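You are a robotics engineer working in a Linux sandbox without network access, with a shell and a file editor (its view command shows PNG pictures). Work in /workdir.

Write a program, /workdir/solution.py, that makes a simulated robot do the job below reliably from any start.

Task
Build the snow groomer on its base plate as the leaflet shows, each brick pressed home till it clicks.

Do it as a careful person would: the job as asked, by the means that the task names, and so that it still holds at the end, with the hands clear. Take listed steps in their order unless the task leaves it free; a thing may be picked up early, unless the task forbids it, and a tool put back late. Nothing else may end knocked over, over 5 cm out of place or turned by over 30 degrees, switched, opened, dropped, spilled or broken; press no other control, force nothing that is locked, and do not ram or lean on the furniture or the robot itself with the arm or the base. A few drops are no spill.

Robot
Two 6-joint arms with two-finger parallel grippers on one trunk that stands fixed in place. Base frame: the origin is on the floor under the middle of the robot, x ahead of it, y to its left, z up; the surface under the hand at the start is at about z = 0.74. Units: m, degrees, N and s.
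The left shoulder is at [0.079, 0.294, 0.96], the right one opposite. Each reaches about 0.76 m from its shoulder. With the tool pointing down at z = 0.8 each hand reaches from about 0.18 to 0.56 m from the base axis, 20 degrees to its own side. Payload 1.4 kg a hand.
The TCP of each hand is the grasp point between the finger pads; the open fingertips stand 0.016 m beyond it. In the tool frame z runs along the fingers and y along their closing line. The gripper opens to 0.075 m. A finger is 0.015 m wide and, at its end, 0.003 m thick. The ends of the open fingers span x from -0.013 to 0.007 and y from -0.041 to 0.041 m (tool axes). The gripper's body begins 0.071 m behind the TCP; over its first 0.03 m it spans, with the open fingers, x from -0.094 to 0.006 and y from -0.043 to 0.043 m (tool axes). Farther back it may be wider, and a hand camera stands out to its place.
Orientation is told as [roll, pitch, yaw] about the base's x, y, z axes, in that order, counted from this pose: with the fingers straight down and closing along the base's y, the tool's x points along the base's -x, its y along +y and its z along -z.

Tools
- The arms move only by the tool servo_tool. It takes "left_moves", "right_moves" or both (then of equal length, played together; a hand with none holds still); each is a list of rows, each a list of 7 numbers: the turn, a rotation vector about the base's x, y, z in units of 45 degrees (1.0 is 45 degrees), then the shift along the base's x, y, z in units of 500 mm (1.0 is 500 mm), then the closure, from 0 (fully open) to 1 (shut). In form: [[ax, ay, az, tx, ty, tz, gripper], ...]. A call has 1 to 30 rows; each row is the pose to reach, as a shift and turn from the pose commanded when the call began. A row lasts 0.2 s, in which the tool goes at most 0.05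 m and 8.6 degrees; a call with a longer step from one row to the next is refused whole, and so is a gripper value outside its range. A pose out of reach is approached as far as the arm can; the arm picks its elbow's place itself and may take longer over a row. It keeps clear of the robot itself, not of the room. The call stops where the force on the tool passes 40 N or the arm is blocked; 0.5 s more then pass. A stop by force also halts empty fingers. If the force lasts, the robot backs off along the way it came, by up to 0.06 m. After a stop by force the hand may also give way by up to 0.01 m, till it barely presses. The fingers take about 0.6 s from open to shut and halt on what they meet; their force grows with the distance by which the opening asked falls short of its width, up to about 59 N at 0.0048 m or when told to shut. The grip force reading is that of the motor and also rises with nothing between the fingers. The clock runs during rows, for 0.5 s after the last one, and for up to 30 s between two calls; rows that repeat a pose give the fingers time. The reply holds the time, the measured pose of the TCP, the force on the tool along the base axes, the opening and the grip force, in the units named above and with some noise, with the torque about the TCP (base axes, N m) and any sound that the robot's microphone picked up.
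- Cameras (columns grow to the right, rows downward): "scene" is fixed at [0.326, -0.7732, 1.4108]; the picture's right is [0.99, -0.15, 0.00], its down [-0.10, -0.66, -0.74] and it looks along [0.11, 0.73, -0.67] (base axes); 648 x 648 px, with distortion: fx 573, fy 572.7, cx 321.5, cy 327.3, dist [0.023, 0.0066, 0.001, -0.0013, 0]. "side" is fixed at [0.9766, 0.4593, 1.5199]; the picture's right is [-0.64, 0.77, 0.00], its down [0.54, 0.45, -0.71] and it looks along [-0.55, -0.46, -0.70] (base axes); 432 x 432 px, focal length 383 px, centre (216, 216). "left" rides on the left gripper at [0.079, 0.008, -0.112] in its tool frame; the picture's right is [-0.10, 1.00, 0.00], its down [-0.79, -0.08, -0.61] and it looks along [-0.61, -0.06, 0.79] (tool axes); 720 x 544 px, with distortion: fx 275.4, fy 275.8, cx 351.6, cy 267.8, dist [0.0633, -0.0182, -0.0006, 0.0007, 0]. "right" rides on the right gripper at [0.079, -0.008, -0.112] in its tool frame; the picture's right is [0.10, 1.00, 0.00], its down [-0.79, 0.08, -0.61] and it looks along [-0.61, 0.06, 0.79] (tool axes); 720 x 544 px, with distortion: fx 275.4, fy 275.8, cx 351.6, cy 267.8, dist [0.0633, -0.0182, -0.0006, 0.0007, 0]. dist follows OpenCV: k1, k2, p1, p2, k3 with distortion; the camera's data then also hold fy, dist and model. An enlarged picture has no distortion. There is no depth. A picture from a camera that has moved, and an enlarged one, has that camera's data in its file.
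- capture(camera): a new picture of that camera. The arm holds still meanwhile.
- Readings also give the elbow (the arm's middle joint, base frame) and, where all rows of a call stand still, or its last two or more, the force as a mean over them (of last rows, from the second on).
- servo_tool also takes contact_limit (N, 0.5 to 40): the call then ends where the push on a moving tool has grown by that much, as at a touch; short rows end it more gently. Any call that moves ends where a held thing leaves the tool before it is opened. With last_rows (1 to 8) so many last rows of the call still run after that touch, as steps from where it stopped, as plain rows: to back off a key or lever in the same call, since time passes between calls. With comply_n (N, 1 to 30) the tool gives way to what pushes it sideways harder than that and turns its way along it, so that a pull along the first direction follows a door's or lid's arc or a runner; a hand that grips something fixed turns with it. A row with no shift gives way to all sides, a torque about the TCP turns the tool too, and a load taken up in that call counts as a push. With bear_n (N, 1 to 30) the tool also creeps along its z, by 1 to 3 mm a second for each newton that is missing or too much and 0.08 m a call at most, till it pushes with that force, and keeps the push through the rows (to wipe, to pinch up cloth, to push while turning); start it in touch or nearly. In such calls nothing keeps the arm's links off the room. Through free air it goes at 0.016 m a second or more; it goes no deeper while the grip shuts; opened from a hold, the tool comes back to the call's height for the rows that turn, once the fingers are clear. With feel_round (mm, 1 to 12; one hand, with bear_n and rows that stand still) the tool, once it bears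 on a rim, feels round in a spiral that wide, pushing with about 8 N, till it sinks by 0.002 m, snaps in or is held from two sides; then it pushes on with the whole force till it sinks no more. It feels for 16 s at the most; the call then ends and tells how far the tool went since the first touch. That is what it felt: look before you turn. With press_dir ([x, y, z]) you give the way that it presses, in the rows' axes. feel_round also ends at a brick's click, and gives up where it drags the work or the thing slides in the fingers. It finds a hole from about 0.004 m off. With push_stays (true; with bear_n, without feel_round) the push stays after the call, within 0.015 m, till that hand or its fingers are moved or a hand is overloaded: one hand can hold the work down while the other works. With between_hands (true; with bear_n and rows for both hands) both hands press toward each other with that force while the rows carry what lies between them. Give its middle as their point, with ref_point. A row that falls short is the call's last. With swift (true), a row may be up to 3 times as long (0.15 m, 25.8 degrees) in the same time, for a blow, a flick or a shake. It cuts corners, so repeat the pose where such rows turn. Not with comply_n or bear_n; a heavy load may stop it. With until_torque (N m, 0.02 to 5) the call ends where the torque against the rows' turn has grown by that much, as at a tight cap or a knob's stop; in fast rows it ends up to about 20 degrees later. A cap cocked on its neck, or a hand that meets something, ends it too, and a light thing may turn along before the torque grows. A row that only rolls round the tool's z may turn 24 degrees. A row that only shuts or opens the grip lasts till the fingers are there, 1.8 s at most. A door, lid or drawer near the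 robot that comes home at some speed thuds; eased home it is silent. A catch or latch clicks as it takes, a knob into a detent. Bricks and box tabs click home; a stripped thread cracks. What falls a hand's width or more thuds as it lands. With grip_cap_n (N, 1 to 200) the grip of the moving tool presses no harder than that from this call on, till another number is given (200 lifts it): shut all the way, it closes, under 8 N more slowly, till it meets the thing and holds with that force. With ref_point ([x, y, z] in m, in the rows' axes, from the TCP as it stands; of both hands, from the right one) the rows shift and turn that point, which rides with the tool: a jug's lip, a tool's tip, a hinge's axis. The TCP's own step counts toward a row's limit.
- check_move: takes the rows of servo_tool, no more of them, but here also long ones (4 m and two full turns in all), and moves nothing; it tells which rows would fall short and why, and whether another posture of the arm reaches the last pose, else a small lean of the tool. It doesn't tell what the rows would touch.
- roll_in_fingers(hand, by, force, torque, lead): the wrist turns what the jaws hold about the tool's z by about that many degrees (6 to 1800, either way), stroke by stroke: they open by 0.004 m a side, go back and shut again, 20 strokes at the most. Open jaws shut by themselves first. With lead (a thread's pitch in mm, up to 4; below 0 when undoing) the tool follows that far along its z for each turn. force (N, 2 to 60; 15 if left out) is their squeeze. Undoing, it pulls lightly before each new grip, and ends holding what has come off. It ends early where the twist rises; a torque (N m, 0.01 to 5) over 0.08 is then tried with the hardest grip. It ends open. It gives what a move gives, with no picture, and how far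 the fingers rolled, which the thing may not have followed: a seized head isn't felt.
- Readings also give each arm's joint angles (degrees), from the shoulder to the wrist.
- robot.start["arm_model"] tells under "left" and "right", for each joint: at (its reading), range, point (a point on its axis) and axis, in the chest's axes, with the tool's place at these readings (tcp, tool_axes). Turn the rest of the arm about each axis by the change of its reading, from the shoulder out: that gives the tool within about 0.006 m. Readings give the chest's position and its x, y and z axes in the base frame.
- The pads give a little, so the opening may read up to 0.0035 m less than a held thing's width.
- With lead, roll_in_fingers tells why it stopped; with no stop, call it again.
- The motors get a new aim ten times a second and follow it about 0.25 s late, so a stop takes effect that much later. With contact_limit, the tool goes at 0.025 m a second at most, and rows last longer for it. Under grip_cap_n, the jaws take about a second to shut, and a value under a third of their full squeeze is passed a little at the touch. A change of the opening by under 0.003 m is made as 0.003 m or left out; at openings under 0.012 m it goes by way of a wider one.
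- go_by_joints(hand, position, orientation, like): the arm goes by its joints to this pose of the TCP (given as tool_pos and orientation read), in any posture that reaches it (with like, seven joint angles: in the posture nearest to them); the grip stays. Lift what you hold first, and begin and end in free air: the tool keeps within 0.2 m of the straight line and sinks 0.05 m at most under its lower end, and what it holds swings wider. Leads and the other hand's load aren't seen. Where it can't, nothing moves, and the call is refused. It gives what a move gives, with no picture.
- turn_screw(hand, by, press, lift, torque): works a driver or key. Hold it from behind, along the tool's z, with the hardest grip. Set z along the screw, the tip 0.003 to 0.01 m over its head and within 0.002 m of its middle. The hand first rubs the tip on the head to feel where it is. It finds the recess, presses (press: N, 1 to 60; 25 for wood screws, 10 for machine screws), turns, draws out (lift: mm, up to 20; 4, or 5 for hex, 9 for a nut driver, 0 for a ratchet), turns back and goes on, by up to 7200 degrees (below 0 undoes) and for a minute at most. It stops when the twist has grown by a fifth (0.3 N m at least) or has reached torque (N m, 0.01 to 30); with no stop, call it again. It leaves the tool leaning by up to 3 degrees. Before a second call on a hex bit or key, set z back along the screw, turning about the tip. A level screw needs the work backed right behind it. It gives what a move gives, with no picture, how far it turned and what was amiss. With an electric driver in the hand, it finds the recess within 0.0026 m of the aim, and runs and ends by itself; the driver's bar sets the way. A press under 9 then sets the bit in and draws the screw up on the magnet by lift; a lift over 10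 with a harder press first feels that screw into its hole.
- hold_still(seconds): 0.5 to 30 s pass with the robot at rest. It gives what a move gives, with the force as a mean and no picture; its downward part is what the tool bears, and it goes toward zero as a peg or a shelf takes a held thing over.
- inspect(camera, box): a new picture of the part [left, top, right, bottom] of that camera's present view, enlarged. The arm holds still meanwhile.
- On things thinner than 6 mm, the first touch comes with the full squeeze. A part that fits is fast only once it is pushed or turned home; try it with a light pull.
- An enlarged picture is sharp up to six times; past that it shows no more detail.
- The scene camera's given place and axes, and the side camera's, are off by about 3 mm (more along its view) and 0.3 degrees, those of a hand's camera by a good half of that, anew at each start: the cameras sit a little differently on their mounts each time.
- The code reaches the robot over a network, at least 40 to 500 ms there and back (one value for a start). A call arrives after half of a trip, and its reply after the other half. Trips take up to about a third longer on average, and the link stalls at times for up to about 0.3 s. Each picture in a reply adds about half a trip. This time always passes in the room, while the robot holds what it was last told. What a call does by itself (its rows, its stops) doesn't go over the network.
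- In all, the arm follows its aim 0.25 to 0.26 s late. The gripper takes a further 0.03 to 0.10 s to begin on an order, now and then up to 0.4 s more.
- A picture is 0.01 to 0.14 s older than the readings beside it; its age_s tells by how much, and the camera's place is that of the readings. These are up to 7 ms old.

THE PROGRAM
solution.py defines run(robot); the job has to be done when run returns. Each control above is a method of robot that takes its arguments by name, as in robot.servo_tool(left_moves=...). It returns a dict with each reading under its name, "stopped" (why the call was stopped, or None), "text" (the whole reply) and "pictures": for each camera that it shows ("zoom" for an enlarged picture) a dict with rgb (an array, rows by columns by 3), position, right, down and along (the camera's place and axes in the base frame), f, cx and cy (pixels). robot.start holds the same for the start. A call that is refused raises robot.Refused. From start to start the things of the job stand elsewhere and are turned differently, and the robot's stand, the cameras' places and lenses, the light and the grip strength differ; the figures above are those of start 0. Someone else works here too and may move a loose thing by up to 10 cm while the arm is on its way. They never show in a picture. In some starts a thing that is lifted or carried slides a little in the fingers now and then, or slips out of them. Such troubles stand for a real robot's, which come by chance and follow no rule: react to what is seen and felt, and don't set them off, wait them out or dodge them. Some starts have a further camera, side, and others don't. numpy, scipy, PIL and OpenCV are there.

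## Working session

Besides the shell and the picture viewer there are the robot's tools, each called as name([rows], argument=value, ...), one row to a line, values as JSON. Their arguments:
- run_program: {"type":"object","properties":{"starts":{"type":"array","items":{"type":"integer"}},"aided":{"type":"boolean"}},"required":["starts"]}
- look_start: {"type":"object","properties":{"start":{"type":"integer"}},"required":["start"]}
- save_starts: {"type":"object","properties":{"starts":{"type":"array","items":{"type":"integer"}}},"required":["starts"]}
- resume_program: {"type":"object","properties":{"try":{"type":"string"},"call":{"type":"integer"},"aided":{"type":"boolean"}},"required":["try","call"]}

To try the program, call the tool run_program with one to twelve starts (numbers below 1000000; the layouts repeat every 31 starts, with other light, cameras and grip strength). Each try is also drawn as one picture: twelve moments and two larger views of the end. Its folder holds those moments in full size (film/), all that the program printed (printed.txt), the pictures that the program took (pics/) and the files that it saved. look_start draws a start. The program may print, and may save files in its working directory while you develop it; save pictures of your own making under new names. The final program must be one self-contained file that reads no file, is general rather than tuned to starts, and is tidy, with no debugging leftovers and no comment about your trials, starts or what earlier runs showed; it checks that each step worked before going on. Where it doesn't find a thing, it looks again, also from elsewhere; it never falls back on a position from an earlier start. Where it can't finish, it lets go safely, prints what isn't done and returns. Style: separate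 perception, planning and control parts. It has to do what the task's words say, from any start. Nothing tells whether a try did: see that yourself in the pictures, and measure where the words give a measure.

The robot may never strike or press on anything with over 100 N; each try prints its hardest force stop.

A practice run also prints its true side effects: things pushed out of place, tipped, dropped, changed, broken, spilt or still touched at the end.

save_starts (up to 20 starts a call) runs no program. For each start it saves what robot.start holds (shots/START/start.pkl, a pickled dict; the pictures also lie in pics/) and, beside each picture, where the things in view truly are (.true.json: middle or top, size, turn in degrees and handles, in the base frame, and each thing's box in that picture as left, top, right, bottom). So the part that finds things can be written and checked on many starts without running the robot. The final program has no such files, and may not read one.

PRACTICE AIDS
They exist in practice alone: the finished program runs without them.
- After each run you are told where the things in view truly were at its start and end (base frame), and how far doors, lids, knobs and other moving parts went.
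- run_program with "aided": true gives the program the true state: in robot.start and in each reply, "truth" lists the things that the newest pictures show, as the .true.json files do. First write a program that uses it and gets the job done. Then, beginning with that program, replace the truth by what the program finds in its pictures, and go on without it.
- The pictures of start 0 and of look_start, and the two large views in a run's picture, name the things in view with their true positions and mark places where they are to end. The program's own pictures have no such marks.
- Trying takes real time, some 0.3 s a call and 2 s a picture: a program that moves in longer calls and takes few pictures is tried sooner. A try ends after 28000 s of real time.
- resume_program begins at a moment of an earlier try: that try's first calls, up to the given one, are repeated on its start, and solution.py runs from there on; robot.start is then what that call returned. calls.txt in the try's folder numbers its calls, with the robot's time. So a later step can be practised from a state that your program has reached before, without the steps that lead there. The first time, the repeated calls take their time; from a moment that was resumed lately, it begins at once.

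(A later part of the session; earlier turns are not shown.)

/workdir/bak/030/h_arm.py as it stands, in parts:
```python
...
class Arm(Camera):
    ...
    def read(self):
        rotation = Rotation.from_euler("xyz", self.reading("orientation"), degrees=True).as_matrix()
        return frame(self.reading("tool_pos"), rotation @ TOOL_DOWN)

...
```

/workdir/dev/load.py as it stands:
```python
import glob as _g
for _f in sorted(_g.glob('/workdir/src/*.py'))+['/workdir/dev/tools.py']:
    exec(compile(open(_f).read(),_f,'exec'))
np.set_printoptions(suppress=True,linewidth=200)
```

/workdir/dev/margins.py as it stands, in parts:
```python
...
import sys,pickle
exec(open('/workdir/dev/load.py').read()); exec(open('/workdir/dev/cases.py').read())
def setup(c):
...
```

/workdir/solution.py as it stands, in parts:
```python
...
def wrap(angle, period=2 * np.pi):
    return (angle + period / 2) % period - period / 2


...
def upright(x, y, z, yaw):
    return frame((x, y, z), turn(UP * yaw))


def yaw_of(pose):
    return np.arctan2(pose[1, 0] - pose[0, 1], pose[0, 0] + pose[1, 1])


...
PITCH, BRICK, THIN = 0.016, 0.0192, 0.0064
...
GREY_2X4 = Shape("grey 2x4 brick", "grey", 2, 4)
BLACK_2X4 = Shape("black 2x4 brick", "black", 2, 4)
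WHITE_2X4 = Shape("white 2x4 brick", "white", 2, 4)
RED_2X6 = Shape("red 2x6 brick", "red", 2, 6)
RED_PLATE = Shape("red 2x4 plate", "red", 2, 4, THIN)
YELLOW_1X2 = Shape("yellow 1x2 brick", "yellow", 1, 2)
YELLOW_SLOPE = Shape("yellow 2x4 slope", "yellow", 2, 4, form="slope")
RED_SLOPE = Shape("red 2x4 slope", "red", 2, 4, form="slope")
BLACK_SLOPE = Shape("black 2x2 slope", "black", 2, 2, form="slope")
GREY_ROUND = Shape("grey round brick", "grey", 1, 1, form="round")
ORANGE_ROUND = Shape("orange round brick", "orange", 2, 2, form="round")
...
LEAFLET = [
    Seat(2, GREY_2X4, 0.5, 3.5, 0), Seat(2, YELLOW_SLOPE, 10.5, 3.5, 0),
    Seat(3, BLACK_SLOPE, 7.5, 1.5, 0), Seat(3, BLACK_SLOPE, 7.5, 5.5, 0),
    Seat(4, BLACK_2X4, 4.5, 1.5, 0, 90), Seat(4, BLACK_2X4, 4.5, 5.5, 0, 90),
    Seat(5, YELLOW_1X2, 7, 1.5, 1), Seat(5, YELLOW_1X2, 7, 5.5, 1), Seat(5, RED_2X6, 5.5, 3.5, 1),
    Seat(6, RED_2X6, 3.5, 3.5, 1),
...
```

run_program(starts=[217,218,219,220,221,222,223,224])

```text
start 217: the program ran to its end; ended at 1000 s after 612 calls; force stops 0; side effects: none; picture: runs/055_start217/film.png
truly, at the start (base frame, m): light blue base plate middle [0.548, -0.017, 0.745], turned -160.0 degrees; yellow two-by-four sloped brick middle [0.418, -0.206, 0.752], turned -99.0 degrees; grey two-by-four brick middle [0.662, 0.224, 0.752], turned -75.0 degrees; black two-by-two sloped brick middle [0.595, -0.186, 0.752], turned 104.0 degrees; black two-by-two sloped brick middle [0.329, -0.179, 0.752], turned -136.0 degrees; black two-by-four brick middle [0.372, -0.014, 0.752], turned 128.0 degrees; black two-by-four brick middle [0.42, 0.339, 0.752], turned -141.0 degrees; red two-by-six brick middle [0.565, 0.374, 0.752], turned 102.0 degrees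; yellow one-by-two brick middle [0.467, 0.149, 0.752], turned 80.0 degrees; yellow one-by-two brick middle [0.336, 0.224, 0.752], turned 127.0 degrees; red two-by-six brick middle [0.392, -0.409, 0.752], turned -18.0 degrees; white two-by-four brick middle [0.395, 0.426, 0.752], turned -97.0 degrees; red two-by-four sloped brick middle [0.383, -0.266, 0.752], turned 92.0 degrees; red two-by-four building plate middle [0.3, -0.263, 0.745], turned 109.0 degrees; orange round brick middle [0.399, 0.185, 0.752], turned 67.0 degrees; grey round brick middle [0.479, 0.46, 0.752], turned -79.0 degrees
truly, at the end (base frame, m): light blue base plate middle [0.428, -0.005, 0.745], turned -135.0 degrees; yellow two-by-four sloped brick middle [0.485, 0.051, 0.758], turned 45.0 degrees; grey two-by-four brick middle [0.372, -0.062, 0.758], turned 135.0 degrees; black two-by-two sloped brick middle [0.429, 0.04, 0.758], turned 45.0 degrees; black two-by-two sloped brick middle [0.474, -0.006, 0.758], turned 45.0 degrees; black two-by-four brick middle [0.394, 0.006, 0.758], turned -135.0 degrees; black two-by-four brick middle [0.44, -0.039, 0.758], turned 45.0 degrees; red two-by-six brick middle [0.406, -0.028, 0.777], turned 135.0 degrees; yellow one-by-two brick middle [0.423, 0.034, 0.777], turned 135.0 degrees; yellow one-by-two brick middle [0.468, -0.011, 0.777], turned -46.0 degrees; red two-by-six brick middle [0.428, -0.006, 0.777], turned 135.0 degrees; white two-by-four brick middle [0.428, -0.005, 0.797], turned 135.0 degrees; red two-by-four sloped brick middle [0.406, -0.028, 0.797], turned -135.0 degrees; red two-by-four building plate middle [0.428, -0.005, 0.809], turned 135.0 degrees; orange round brick middle [0.428, -0.006, 0.822], turned 45.0 degrees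; grey round brick middle [0.428, -0.04, 0.816], turned 92.0 degrees

start 218: the program ran to its end; ended at 1192 s after 702 calls; force stops 0; side effects: none; picture: runs/055_start218/film.png
truly, at the start (base frame, m): light blue base plate middle [0.447, -0.015, 0.745], turned 5.0 degrees; yellow two-by-four sloped brick middle [0.556, -0.213, 0.752], turned -1.0 degrees; grey two-by-four brick middle [0.538, 0.189, 0.752], turned -146.0 degrees; black two-by-two sloped brick middle [0.408, -0.467, 0.752], turned 164.0 degrees; black two-by-two sloped brick middle [0.386, -0.274, 0.752], turned -128.0 degrees; black two-by-four brick middle [0.623, -0.385, 0.752], turned -131.0 degrees; black two-by-four brick middle [0.433, 0.214, 0.752], turned -95.0 degrees; red two-by-six brick middle [0.493, 0.464, 0.752], turned -130.0 degrees; yellow one-by-two brick middle [0.533, -0.123, 0.752], turned -160.0 degrees; yellow one-by-two brick middle [0.729, 0.257, 0.752], turned -78.0 degrees; red two-by-six brick middle [0.409, -0.197, 0.752], turned -153.0 degrees; white two-by-four brick middle [0.615, 0.097, 0.752], turned 60.0 degrees; red two-by-four sloped brick middle [0.655, -0.147, 0.752], turned -23.0 degrees; red two-by-four building plate middle [0.623, -0.509, 0.745], turned 99.0 degrees; orange round brick middle [0.514, 0.095, 0.752], turned 9.0 degrees; grey round brick middle [0.374, 0.092, 0.752], turned 125.0 degrees
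truly, at the end (base frame, m): light blue base plate middle [0.466, 0.043, 0.745], turned 74.0 degrees; yellow two-by-four sloped brick middle [0.444, -0.033, 0.758], turned -106.0 degrees; grey two-by-four brick middle [0.489, 0.12, 0.758], turned 164.0 degrees; black two-by-two sloped brick middle [0.427, 0.022, 0.758], turned -106.0 degrees; black two-by-two sloped brick middle [0.488, 0.004, 0.758], turned -106.0 degrees; black two-by-four brick middle [0.501, 0.05, 0.758], turned 74.0 degrees; black two-by-four brick middle [0.44, 0.068, 0.758], turned -106.0 degrees; red two-by-six brick middle [0.466, 0.043, 0.777], turned 164.0 degrees; yellow one-by-two brick middle [0.429, 0.029, 0.777], turned 163.0 degrees; yellow one-by-two brick middle [0.49, 0.011, 0.777], turned 164.0 degrees; red two-by-six brick middle [0.475, 0.074, 0.777], turned 164.0 degrees; white two-by-four brick middle [0.466, 0.043, 0.796], turned 164.0 degrees; red two-by-four sloped brick middle [0.475, 0.074, 0.796], turned 74.0 degrees; red two-by-four building plate middle [0.466, 0.043, 0.809], turned 164.0 degrees; orange round brick middle [0.466, 0.043, 0.822], turned 74.0 degrees; grey round brick middle [0.45, 0.073, 0.816], turned -40.0 degrees

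start 219: the program ran to its end; ended at 1186 s after 654 calls; force stops 0; side effects: none; picture: runs/055_start219/film.png
truly, at the start (base frame, m): light blue base plate middle [0.58, -0.097, 0.745], turned 24.0 degrees; yellow two-by-four sloped brick middle [0.596, -0.489, 0.752], turned -54.0 degrees; grey two-by-four brick middle [0.424, 0.208, 0.752], turned -121.0 degrees; black two-by-two sloped brick middle [0.438, -0.622, 0.752], turned -178.0 degrees; black two-by-two sloped brick middle [0.505, -0.39, 0.752], turned -26.0 degrees; black two-by-four brick middle [0.573, -0.244, 0.752], turned -109.0 degrees; black two-by-four brick middle [0.533, 0.146, 0.752], turned -102.0 degrees; red two-by-six brick middle [0.448, 0.096, 0.752], turned 77.0 degrees; yellow one-by-two brick middle [0.405, -0.099, 0.752], turned -174.0 degrees; yellow one-by-two brick middle [0.356, 0.172, 0.752], turned 92.0 degrees; red two-by-six brick middle [0.363, -0.58, 0.752], turned 84.0 degrees; white two-by-four brick middle [0.429, -0.169, 0.752], turned -103.0 degrees; red two-by-four sloped brick middle [0.413, -0.335, 0.752], turned 165.0 degrees; red two-by-four building plate middle [0.487, -0.493, 0.745], turned -72.0 degrees; orange round brick middle [0.599, 0.045, 0.752], turned -76.0 degrees; grey round brick middle [0.359, 0.046, 0.752], turned 15.0 degrees
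truly, at the end (base frame, m): light blue base plate middle [0.433, -0.145, 0.745], turned 102.0 degrees; yellow two-by-four sloped brick middle [0.451, -0.223, 0.758], turned -78.0 degrees; grey two-by-four brick middle [0.416, -0.067, 0.758], turned -168.0 degrees; black two-by-two sloped brick middle [0.472, -0.17, 0.758], turned -77.0 degrees; black two-by-two sloped brick middle [0.409, -0.183, 0.758], turned -78.0 degrees; black two-by-four brick middle [0.399, -0.137, 0.758], turned -78.0 degrees; black two-by-four brick middle [0.461, -0.123, 0.758], turned -77.0 degrees; red two-by-six brick middle [0.426, -0.114, 0.777], turned -168.0 degrees; yellow one-by-two brick middle [0.407, -0.176, 0.777], turned -167.0 degrees; yellow one-by-two brick middle [0.47, -0.162, 0.777], turned 12.0 degrees; red two-by-six brick middle [0.433, -0.145, 0.777], turned -167.0 degrees; white two-by-four brick middle [0.434, -0.146, 0.797], turned -167.0 degrees; red two-by-four sloped brick middle [0.427, -0.114, 0.797], turned 103.0 degrees; red two-by-four building plate middle [0.434, -0.146, 0.81], turned 13.0 degrees; orange round brick middle [0.434, -0.146, 0.822], turned -77.0 degrees; grey round brick middle [0.405, -0.127, 0.816], turned -66.0 degrees

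start 220: the program ran to its end; ended at 1028 s after 662 calls; force stops 0; side effects: none; picture: runs/055_start220/film.png
truly, at the start (base frame, m): light blue base plate middle [0.432, -0.115, 0.745], turned 111.0 degrees; yellow two-by-four sloped brick middle [0.612, -0.445, 0.752], turned -164.0 degrees; grey two-by-four brick middle [0.34, 0.2, 0.752], turned -97.0 degrees; black two-by-two sloped brick middle [0.42, -0.413, 0.752], turned 24.0 degrees; black two-by-two sloped brick middle [0.378, -0.336, 0.752], turned 153.0 degrees; black two-by-four brick middle [0.581, -0.1, 0.752], turned -30.0 degrees; black two-by-four brick middle [0.57, 0.118, 0.752], turned 30.0 degrees; red two-by-six brick middle [0.623, 0.234, 0.752], turned -84.0 degrees; yellow one-by-two brick middle [0.39, 0.064, 0.752], turned -9.0 degrees; yellow one-by-two brick middle [0.353, 0.129, 0.752], turned 162.0 degrees; red two-by-six brick middle [0.63, -0.328, 0.752], turned -32.0 degrees; white two-by-four brick middle [0.328, 0.306, 0.752], turned -121.0 degrees; red two-by-four sloped brick middle [0.386, -0.495, 0.752], turned 133.0 degrees; red two-by-four building plate middle [0.497, -0.573, 0.745], turned -70.0 degrees; orange round brick middle [0.397, 0.265, 0.752], turned 77.0 degrees; grey round brick middle [0.292, -0.086, 0.752], turned 132.0 degrees
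truly, at the end (base frame, m): light blue base plate middle [0.437, -0.111, 0.745], turned 111.0 degrees; yellow two-by-four sloped brick middle [0.466, -0.186, 0.758], turned -69.0 degrees; grey two-by-four brick middle [0.408, -0.037, 0.758], turned 21.0 degrees; black two-by-two sloped brick middle [0.479, -0.129, 0.758], turned -69.0 degrees; black two-by-two sloped brick middle [0.419, -0.153, 0.758], turned -69.0 degrees; black two-by-four brick middle [0.461, -0.085, 0.758], turned -69.0 degrees; black two-by-four brick middle [0.401, -0.108, 0.758], turned -69.0 degrees; red two-by-six brick middle [0.425, -0.082, 0.777], turned 21.0 degrees; yellow one-by-two brick middle [0.476, -0.122, 0.777], turned 22.0 degrees; yellow one-by-two brick middle [0.416, -0.145, 0.777], turned 21.0 degrees; red two-by-six brick middle [0.437, -0.111, 0.777], turned -159.0 degrees; white two-by-four brick middle [0.437, -0.111, 0.797], turned -159.0 degrees; red two-by-four sloped brick middle [0.425, -0.081, 0.797], turned 111.0 degrees; red two-by-four building plate middle [0.437, -0.111, 0.809], turned 21.0 degrees; orange round brick middle [0.437, -0.111, 0.822], turned 112.0 degrees; grey round brick middle [0.406, -0.098, 0.816], turned 74.0 degrees
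the grey 2x4 brick isn't where it was

start 221: the program ran to its end; ended at 1324 s after 720 calls; force stops 0; side effects: none; picture: runs/055_start221/film.png
truly, at the start (base frame, m): light blue base plate middle [0.527, -0.096, 0.745], turned 92.0 degrees; yellow two-by-four sloped brick middle [0.495, -0.268, 0.752], turned 83.0 degrees; grey two-by-four brick middle [0.526, 0.09, 0.752], turned -121.0 degrees; black two-by-two sloped brick middle [0.647, -0.402, 0.752], turned -50.0 degrees; black two-by-two sloped brick middle [0.581, -0.453, 0.752], turned 104.0 degrees; black two-by-four brick middle [0.498, -0.402, 0.752], turned 167.0 degrees; black two-by-four brick middle [0.402, -0.02, 0.752], turned -169.0 degrees; red two-by-six brick middle [0.601, 0.359, 0.752], turned -36.0 degrees; yellow one-by-two brick middle [0.677, -0.024, 0.752], turned 180.0 degrees; yellow one-by-two brick middle [0.454, 0.092, 0.752], turned -64.0 degrees; red two-by-six brick middle [0.639, -0.303, 0.752], turned -143.0 degrees; white two-by-four brick middle [0.424, 0.32, 0.752], turned 142.0 degrees; red two-by-four sloped brick middle [0.481, -0.554, 0.752], turned -117.0 degrees; red two-by-four building plate middle [0.373, -0.142, 0.745], turned 90.0 degrees; orange round brick middle [0.374, 0.046, 0.752], turned 122.0 degrees; grey round brick middle [0.517, 0.193, 0.752], turned -179.0 degrees
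truly, at the end (base frame, m): light blue base plate middle [0.491, -0.239, 0.745], turned 74.0 degrees; yellow two-by-four sloped brick middle [0.513, -0.162, 0.758], turned 74.0 degrees; grey two-by-four brick middle [0.469, -0.316, 0.758], turned 164.0 degrees; black two-by-two sloped brick middle [0.469, -0.2, 0.758], turned 74.0 degrees; black two-by-two sloped brick middle [0.53, -0.217, 0.758], turned 74.0 degrees; black two-by-four brick middle [0.517, -0.263, 0.758], turned -106.0 degrees; black two-by-four brick middle [0.456, -0.246, 0.758], turned -106.0 degrees; red two-by-six brick middle [0.482, -0.27, 0.777], turned -16.0 degrees; yellow one-by-two brick middle [0.467, -0.208, 0.777], turned -16.0 degrees; yellow one-by-two brick middle [0.528, -0.225, 0.777], turned -16.0 degrees; red two-by-six brick middle [0.491, -0.239, 0.777], turned -16.0 degrees; white two-by-four brick middle [0.491, -0.239, 0.797], turned -16.0 degrees; red two-by-four sloped brick middle [0.482, -0.27, 0.796], turned -106.0 degrees; red two-by-four building plate middle [0.491, -0.239, 0.809], turned -16.0 degrees; orange round brick middle [0.491, -0.239, 0.822], turned 74.0 degrees; grey round brick middle [0.507, -0.269, 0.816], turned -80.0 degrees

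start 222: the program ran to its end; ended at 1254 s after 697 calls; force stops 0; side effects: none; picture: runs/055_start222/film.png
truly, at the start (base frame, m): light blue base plate middle [0.489, -0.115, 0.745], turned 94.0 degrees; yellow two-by-four sloped brick middle [0.431, -0.476, 0.752], turned -101.0 degrees; grey two-by-four brick middle [0.339, 0.3, 0.752], turned -15.0 degrees; black two-by-two sloped brick middle [0.709, -0.389, 0.752], turned 18.0 degrees; black two-by-two sloped brick middle [0.474, -0.348, 0.752], turned -5.0 degrees; black two-by-four brick middle [0.66, -0.313, 0.752], turned 117.0 degrees; black two-by-four brick middle [0.436, 0.045, 0.752], turned -96.0 degrees; red two-by-six brick middle [0.421, 0.213, 0.752], turned -127.0 degrees; yellow one-by-two brick middle [0.381, 0.01, 0.752], turned 18.0 degrees; yellow one-by-two brick middle [0.602, 0.057, 0.752], turned 160.0 degrees; red two-by-six brick middle [0.329, -0.411, 0.752], turned 79.0 degrees; white two-by-four brick middle [0.544, 0.325, 0.752], turned 114.0 degrees; red two-by-four sloped brick middle [0.605, -0.508, 0.752], turned 147.0 degrees; red two-by-four building plate middle [0.392, -0.302, 0.745], turned 24.0 degrees; orange round brick middle [0.357, -0.237, 0.752], turned -121.0 degrees; grey round brick middle [0.486, 0.057, 0.752], turned 63.0 degrees
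truly, at the end (base frame, m): light blue base plate middle [0.452, -0.142, 0.745], turned 103.0 degrees; yellow two-by-four sloped brick middle [0.469, -0.22, 0.758], turned -77.0 degrees; grey two-by-four brick middle [0.434, -0.064, 0.758], turned -167.0 degrees; black two-by-two sloped brick middle [0.49, -0.166, 0.758], turned -77.0 degrees; black two-by-two sloped brick middle [0.427, -0.18, 0.758], turned -77.0 degrees; black two-by-four brick middle [0.479, -0.119, 0.758], turned 103.0 degrees; black two-by-four brick middle [0.417, -0.134, 0.758], turned -77.0 degrees; red two-by-six brick middle [0.445, -0.111, 0.777], turned -167.0 degrees; yellow one-by-two brick middle [0.426, -0.172, 0.777], turned 13.0 degrees; yellow one-by-two brick middle [0.488, -0.158, 0.777], turned 13.0 degrees; red two-by-six brick middle [0.452, -0.142, 0.777], turned -167.0 degrees; white two-by-four brick middle [0.452, -0.142, 0.797], turned 13.0 degrees; red two-by-four sloped brick middle [0.445, -0.111, 0.797], turned 103.0 degrees; red two-by-four building plate middle [0.452, -0.142, 0.809], turned 13.0 degrees; orange round brick middle [0.452, -0.142, 0.822], turned -77.0 degrees; grey round brick middle [0.423, -0.124, 0.816], turned 16.0 degrees
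the red 2x6 brick slipped out of the left hand

start 223: the program ran to its end; ended at 1402 s after 731 calls; force stops 0; side effects: none; picture: runs/055_start223/film.png
truly, at the start (base frame, m): light blue base plate middle [0.499, -0.118, 0.745], turned -6.0 degrees; yellow two-by-four sloped brick middle [0.371, -0.261, 0.752], turned -12.0 degrees; grey two-by-four brick middle [0.442, 0.37, 0.752], turned -10.0 degrees; black two-by-two sloped brick middle [0.651, -0.586, 0.752], turned -141.0 degrees; black two-by-two sloped brick middle [0.405, -0.416, 0.752], turned 30.0 degrees; black two-by-four brick middle [0.45, -0.276, 0.752], turned 90.0 degrees; black two-by-four brick middle [0.561, 0.082, 0.752], turned 58.0 degrees; red two-by-six brick middle [0.54, 0.255, 0.752], turned 75.0 degrees; yellow one-by-two brick middle [0.626, 0.016, 0.752], turned -161.0 degrees; yellow one-by-two brick middle [0.574, 0.149, 0.752], turned 167.0 degrees; red two-by-six brick middle [0.496, -0.436, 0.752], turned -87.0 degrees; white two-by-four brick middle [0.411, 0.203, 0.752], turned 43.0 degrees; red two-by-four sloped brick middle [0.734, -0.385, 0.752], turned 147.0 degrees; red two-by-four building plate middle [0.577, -0.271, 0.745], turned 56.0 degrees; orange round brick middle [0.376, 0.054, 0.752], turned -144.0 degrees; grey round brick middle [0.365, -0.07, 0.752], turned 56.0 degrees
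truly, at the end (base frame, m): light blue base plate middle [0.461, -0.146, 0.745], turned -27.0 degrees; yellow two-by-four sloped brick middle [0.39, -0.11, 0.758], turned 153.0 degrees; grey two-by-four brick middle [0.533, -0.181, 0.758], turned -117.0 degrees; black two-by-two sloped brick middle [0.418, -0.16, 0.758], turned 153.0 degrees; black two-by-two sloped brick middle [0.447, -0.103, 0.758], turned 153.0 degrees; black two-by-four brick middle [0.49, -0.124, 0.758], turned -27.0 degrees; black two-by-four brick middle [0.461, -0.181, 0.758], turned 153.0 degrees; red two-by-six brick middle [0.49, -0.16, 0.777], turned -117.0 degrees; yellow one-by-two brick middle [0.426, -0.164, 0.777], turned -116.0 degrees; yellow one-by-two brick middle [0.454, -0.106, 0.777], turned -116.0 degrees; red two-by-six brick middle [0.461, -0.146, 0.777], turned 63.0 degrees; white two-by-four brick middle [0.461, -0.146, 0.797], turned -117.0 degrees; red two-by-four sloped brick middle [0.49, -0.16, 0.797], turned -27.0 degrees; red two-by-four building plate middle [0.461, -0.146, 0.809], turned 63.0 degrees; orange round brick middle [0.461, -0.146, 0.822], turned 63.0 degrees; grey round brick middle [0.494, -0.135, 0.816], turned -102.0 degrees
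the black 2x4 brick isn't where it was

start 224: the program ran to its end; ended at 1244 s after 791 calls; force stops 1, the hardest at 45 N; side effects: none; picture: runs/055_start224/film.png
truly, at the start (base frame, m): light blue base plate middle [0.62, -0.016, 0.745], turned 21.0 degrees; yellow two-by-four sloped brick middle [0.651, -0.49, 0.752], turned 132.0 degrees; grey two-by-four brick middle [0.57, 0.192, 0.752], turned -87.0 degrees; black two-by-two sloped brick middle [0.443, -0.422, 0.752], turned 159.0 degrees; black two-by-two sloped brick middle [0.533, -0.376, 0.752], turned 19.0 degrees; black two-by-four brick middle [0.636, -0.289, 0.752], turned 19.0 degrees; black two-by-four brick middle [0.441, 0.185, 0.752], turned 61.0 degrees; red two-by-six brick middle [0.544, 0.305, 0.752], turned 132.0 degrees; yellow one-by-two brick middle [0.473, -0.109, 0.752], turned -94.0 degrees; yellow one-by-two brick middle [0.428, 0.28, 0.752], turned -166.0 degrees; red two-by-six brick middle [0.527, -0.484, 0.752], turned 65.0 degrees; white two-by-four brick middle [0.416, 0.046, 0.752], turned -8.0 degrees; red two-by-four sloped brick middle [0.452, -0.274, 0.752], turned -118.0 degrees; red two-by-four building plate middle [0.592, -0.176, 0.745], turned 110.0 degrees; orange round brick middle [0.501, 0.388, 0.752], turned -84.0 degrees; grey round brick middle [0.62, 0.14, 0.752], turned -165.0 degrees
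truly, at the end (base frame, m): light blue base plate middle [0.476, -0.148, 0.745], turned 88.0 degrees; yellow two-by-four sloped brick middle [0.479, -0.068, 0.758], turned 88.0 degrees; grey two-by-four brick middle [0.474, -0.228, 0.758], turned -2.0 degrees; black two-by-two sloped brick middle [0.446, -0.115, 0.758], turned 88.0 degrees; black two-by-two sloped brick middle [0.51, -0.117, 0.758], turned 88.0 degrees; black two-by-four brick middle [0.508, -0.165, 0.758], turned 88.0 degrees; black two-by-four brick middle [0.444, -0.163, 0.758], turned 88.0 degrees; red two-by-six brick middle [0.475, -0.18, 0.777], turned -2.0 degrees; yellow one-by-two brick middle [0.509, -0.125, 0.777], turned -2.0 degrees; yellow one-by-two brick middle [0.445, -0.123, 0.777], turned -3.0 degrees; red two-by-six brick middle [0.476, -0.148, 0.777], turned 178.0 degrees; white two-by-four brick middle [0.476, -0.148, 0.797], turned -2.0 degrees; red two-by-four sloped brick middle [0.475, -0.18, 0.797], turned -92.0 degrees; red two-by-four building plate middle [0.476, -0.148, 0.809], turned 178.0 degrees; orange round brick middle [0.476, -0.148, 0.822], turned 88.0 degrees; grey round brick middle [0.5, -0.173, 0.816], turned -88.0 degrees
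the yellow 2x4 slope lies otherwise than it seemed
```

```bash
cd /workdir; cat > dev/verify.py <<'EOF'
# reads lines "start x y z turn ..." (mm, degrees) in the order of the truth listing; checks them against the leaflet
import sys
exec(open('/workdir/dev/load.py').read())
ORDER=[YELLOW_SLOPE,GREY_2X4,BLACK_SLOPE,BLACK_SLOPE,BLACK_2X4,BLACK_2X4,RED_2X6,YELLOW_1X2,YELLOW_1X2,RED_2X6,WHITE_2X4,RED_SLOPE,RED_PLATE,ORANGE_ROUND,GREY_ROUND]
for line in sys.stdin:
    n=[float(x) for x in line.replace(';',' ').split()]
    if not n: continue
    T=np.array(n[1:]).reshape(16,4); best=None
    for flip in (0,180):
        P=upright(*T[0,:2]/1e3,T[0,2]/1e3-THIN/2,np.radians(T[0,3]+flip)); left=list(LEAFLET); rows=[]
        for s,t in zip(ORDER,T[1:]):
            seat=min((x for x in left if x.shape is s),key=lambda x:np.linalg.norm((P@x.pose)[:2,3]-t[:2]/1e3)); left.remove(seat); Q=P@seat.pose
            turn_=0 if s.form=='round' else np.degrees(wrap(np.radians(t[3]+(0 if s.form=='slope' else 90))-yaw_of(Q),s.period))
            rows.append((np.linalg.norm(Q[:2,3]*1e3-t[:2]),abs(t[2]-(Q[2,3]+s.height/2)*1e3),abs(turn_)))
        w=np.max(rows,0)
        if best is None or w[0]<best[0]: best=w
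    print(int(n[0]),'worst: %.1f mm aside, %.1f mm in height, %.0f deg'%tuple(best),'OK' if best[0]<2.5 and best[1]<1.3 and best[2]<2.5 else 'WRONG')
EOF
python3 dev/verify.py <<'EOF'
217 428 -5 745 -135; 485 51 758 45; 372 -62 758 135; 429 40 758 45; 474 -6 758 45; 394 6 758 -135; 440 -39 758 45; 406 -28 777 135; 423 34 777 135; 468 -11 777 -46; 428 -6 777 135; 428 -5 797 135; 406 -28 797 -135; 428 -5 809 135; 428 -6 822 45; 428 -40 816 92
218 466 43 745 74; 444 -33 758 -106; 489 120 758 164; 427 22 758 -106; 488 4 758 -106; 501 50 758 74; 440 68 758 -106; 466 43 777 164; 429 29 777 163; 490 11 777 164; 475 74 777 164; 466 43 796 164; 475 74 796 74; 466 43 809 164; 466 43 822 74; 450 73 816 -40
219 433 -145 745 102; 451 -223 758 -78; 416 -67 758 -168; 472 -170 758 -77; 409 -183 758 -78; 399 -137 758 -78; 461 -123 758 -77; 426 -114 777 -168; 407 -176 777 -167; 470 -162 777 12; 433 -145 777 -167; 434 -146 797 -167; 427 -114 797 103; 434 -146 810 13; 434 -146 822 -77; 405 -127 816 -66
220 437 -111 745 111; 466 -186 758 -69; 408 -37 758 21; 479 -129 758 -69; 419 -153 758 -69; 461 -85 758 -69; 401 -108 758 -69; 425 -82 777 21; 476 -122 777 22; 416 -145 777 21; 437 -111 777 -159; 437 -111 797 -159; 425 -81 797 111; 437 -111 809 21; 437 -111 822 112; 406 -98 816 74
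221 491 -239 745 74; 513 -162 758 74; 469 -316 758 164; 469 -200 758 74; 530 -217 758 74; 517 -263 758 -106; 456 -246 758 -106; 482 -270 777 -16; 467 -208 777 -16; 528 -225 777 -16; 491 -239 777 -16; 491 -239 797 -16; 482 -270 796 -106; 491 -239 809 -16; 491 -239 822 74; 507 -269 816 -80
222 452 -142 745 103; 469 -220 758 -77; 434 -64 758 -167; 490 -166 758 -77; 427 -180 758 -77; 479 -119 758 103; 417 -134 758 -77; 445 -111 777 -167; 426 -172 777 13; 488 -158 777 13; 452 -142 777 -167; 452 -142 797 13; 445 -111 797 103; 452 -142 809 13; 452 -142 822 -77; 423 -124 816 16
223 461 -146 745 -27; 390 -110 758 153; 533 -181 758 -117; 418 -160 758 153; 447 -103 758 153; 490 -124 758 -27; 461 -181 758 153; 490 -160 777 -117; 426 -164 777 -116; 454 -106 777 -116; 461 -146 777 63; 461 -146 797 -117; 490 -160 797 -27; 461 -146 809 63; 461 -146 822 63; 494 -135 816 -102
224 476 -148 745 88; 479 -68 758 88; 474 -228 758 -2; 446 -115 758 88; 510 -117 758 88; 508 -165 758 88; 444 -163 758 88; 475 -180 777 -2; 509 -125 777 -2; 445 -123 777 -3; 476 -148 777 178; 476 -148 797 -2; 475 -180 797 -92; 476 -148 809 178; 476 -148 822 88; 500 -173 816 -88
208 453 -119 745 -88; 456 -215 758 -88; 450 -39 758 2; 422 -152 758 -88; 486 -150 758 -88; 420 -104 758 -88; 484 -102 758 92; 451 -87 777 2; 485 -142 777 -178; 421 -144 777 -178; 453 -119 777 -178; 453 -119 797 2; 451 -87 797 92; 453 -119 809 -178; 452 -119 822 2; 428 -96 816 -98
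EOF
md5sum solution.py
```

```text
217 worst: 1.2 mm aside, 0.8 mm in height, 1 deg OK
218 worst: 1.1 mm aside, 0.6 mm in height, 1 deg OK
219 worst: 1.4 mm aside, 1.0 mm in height, 1 deg OK
220 worst: 1.0 mm aside, 0.8 mm in height, 1 deg OK
221 worst: 0.9 mm aside, 0.8 mm in height, 0 deg OK
222 worst: 1.1 mm aside, 0.8 mm in height, 0 deg OK
223 worst: 1.5 mm aside, 0.8 mm in height, 1 deg OK
224 worst: 0.9 mm aside, 0.8 mm in height, 1 deg OK
208 worst: 16.1 mm aside, 0.8 mm in height, 0 deg WRONG
2e2de694e8a85616dd2ca1deb63f8995  solution.py
```

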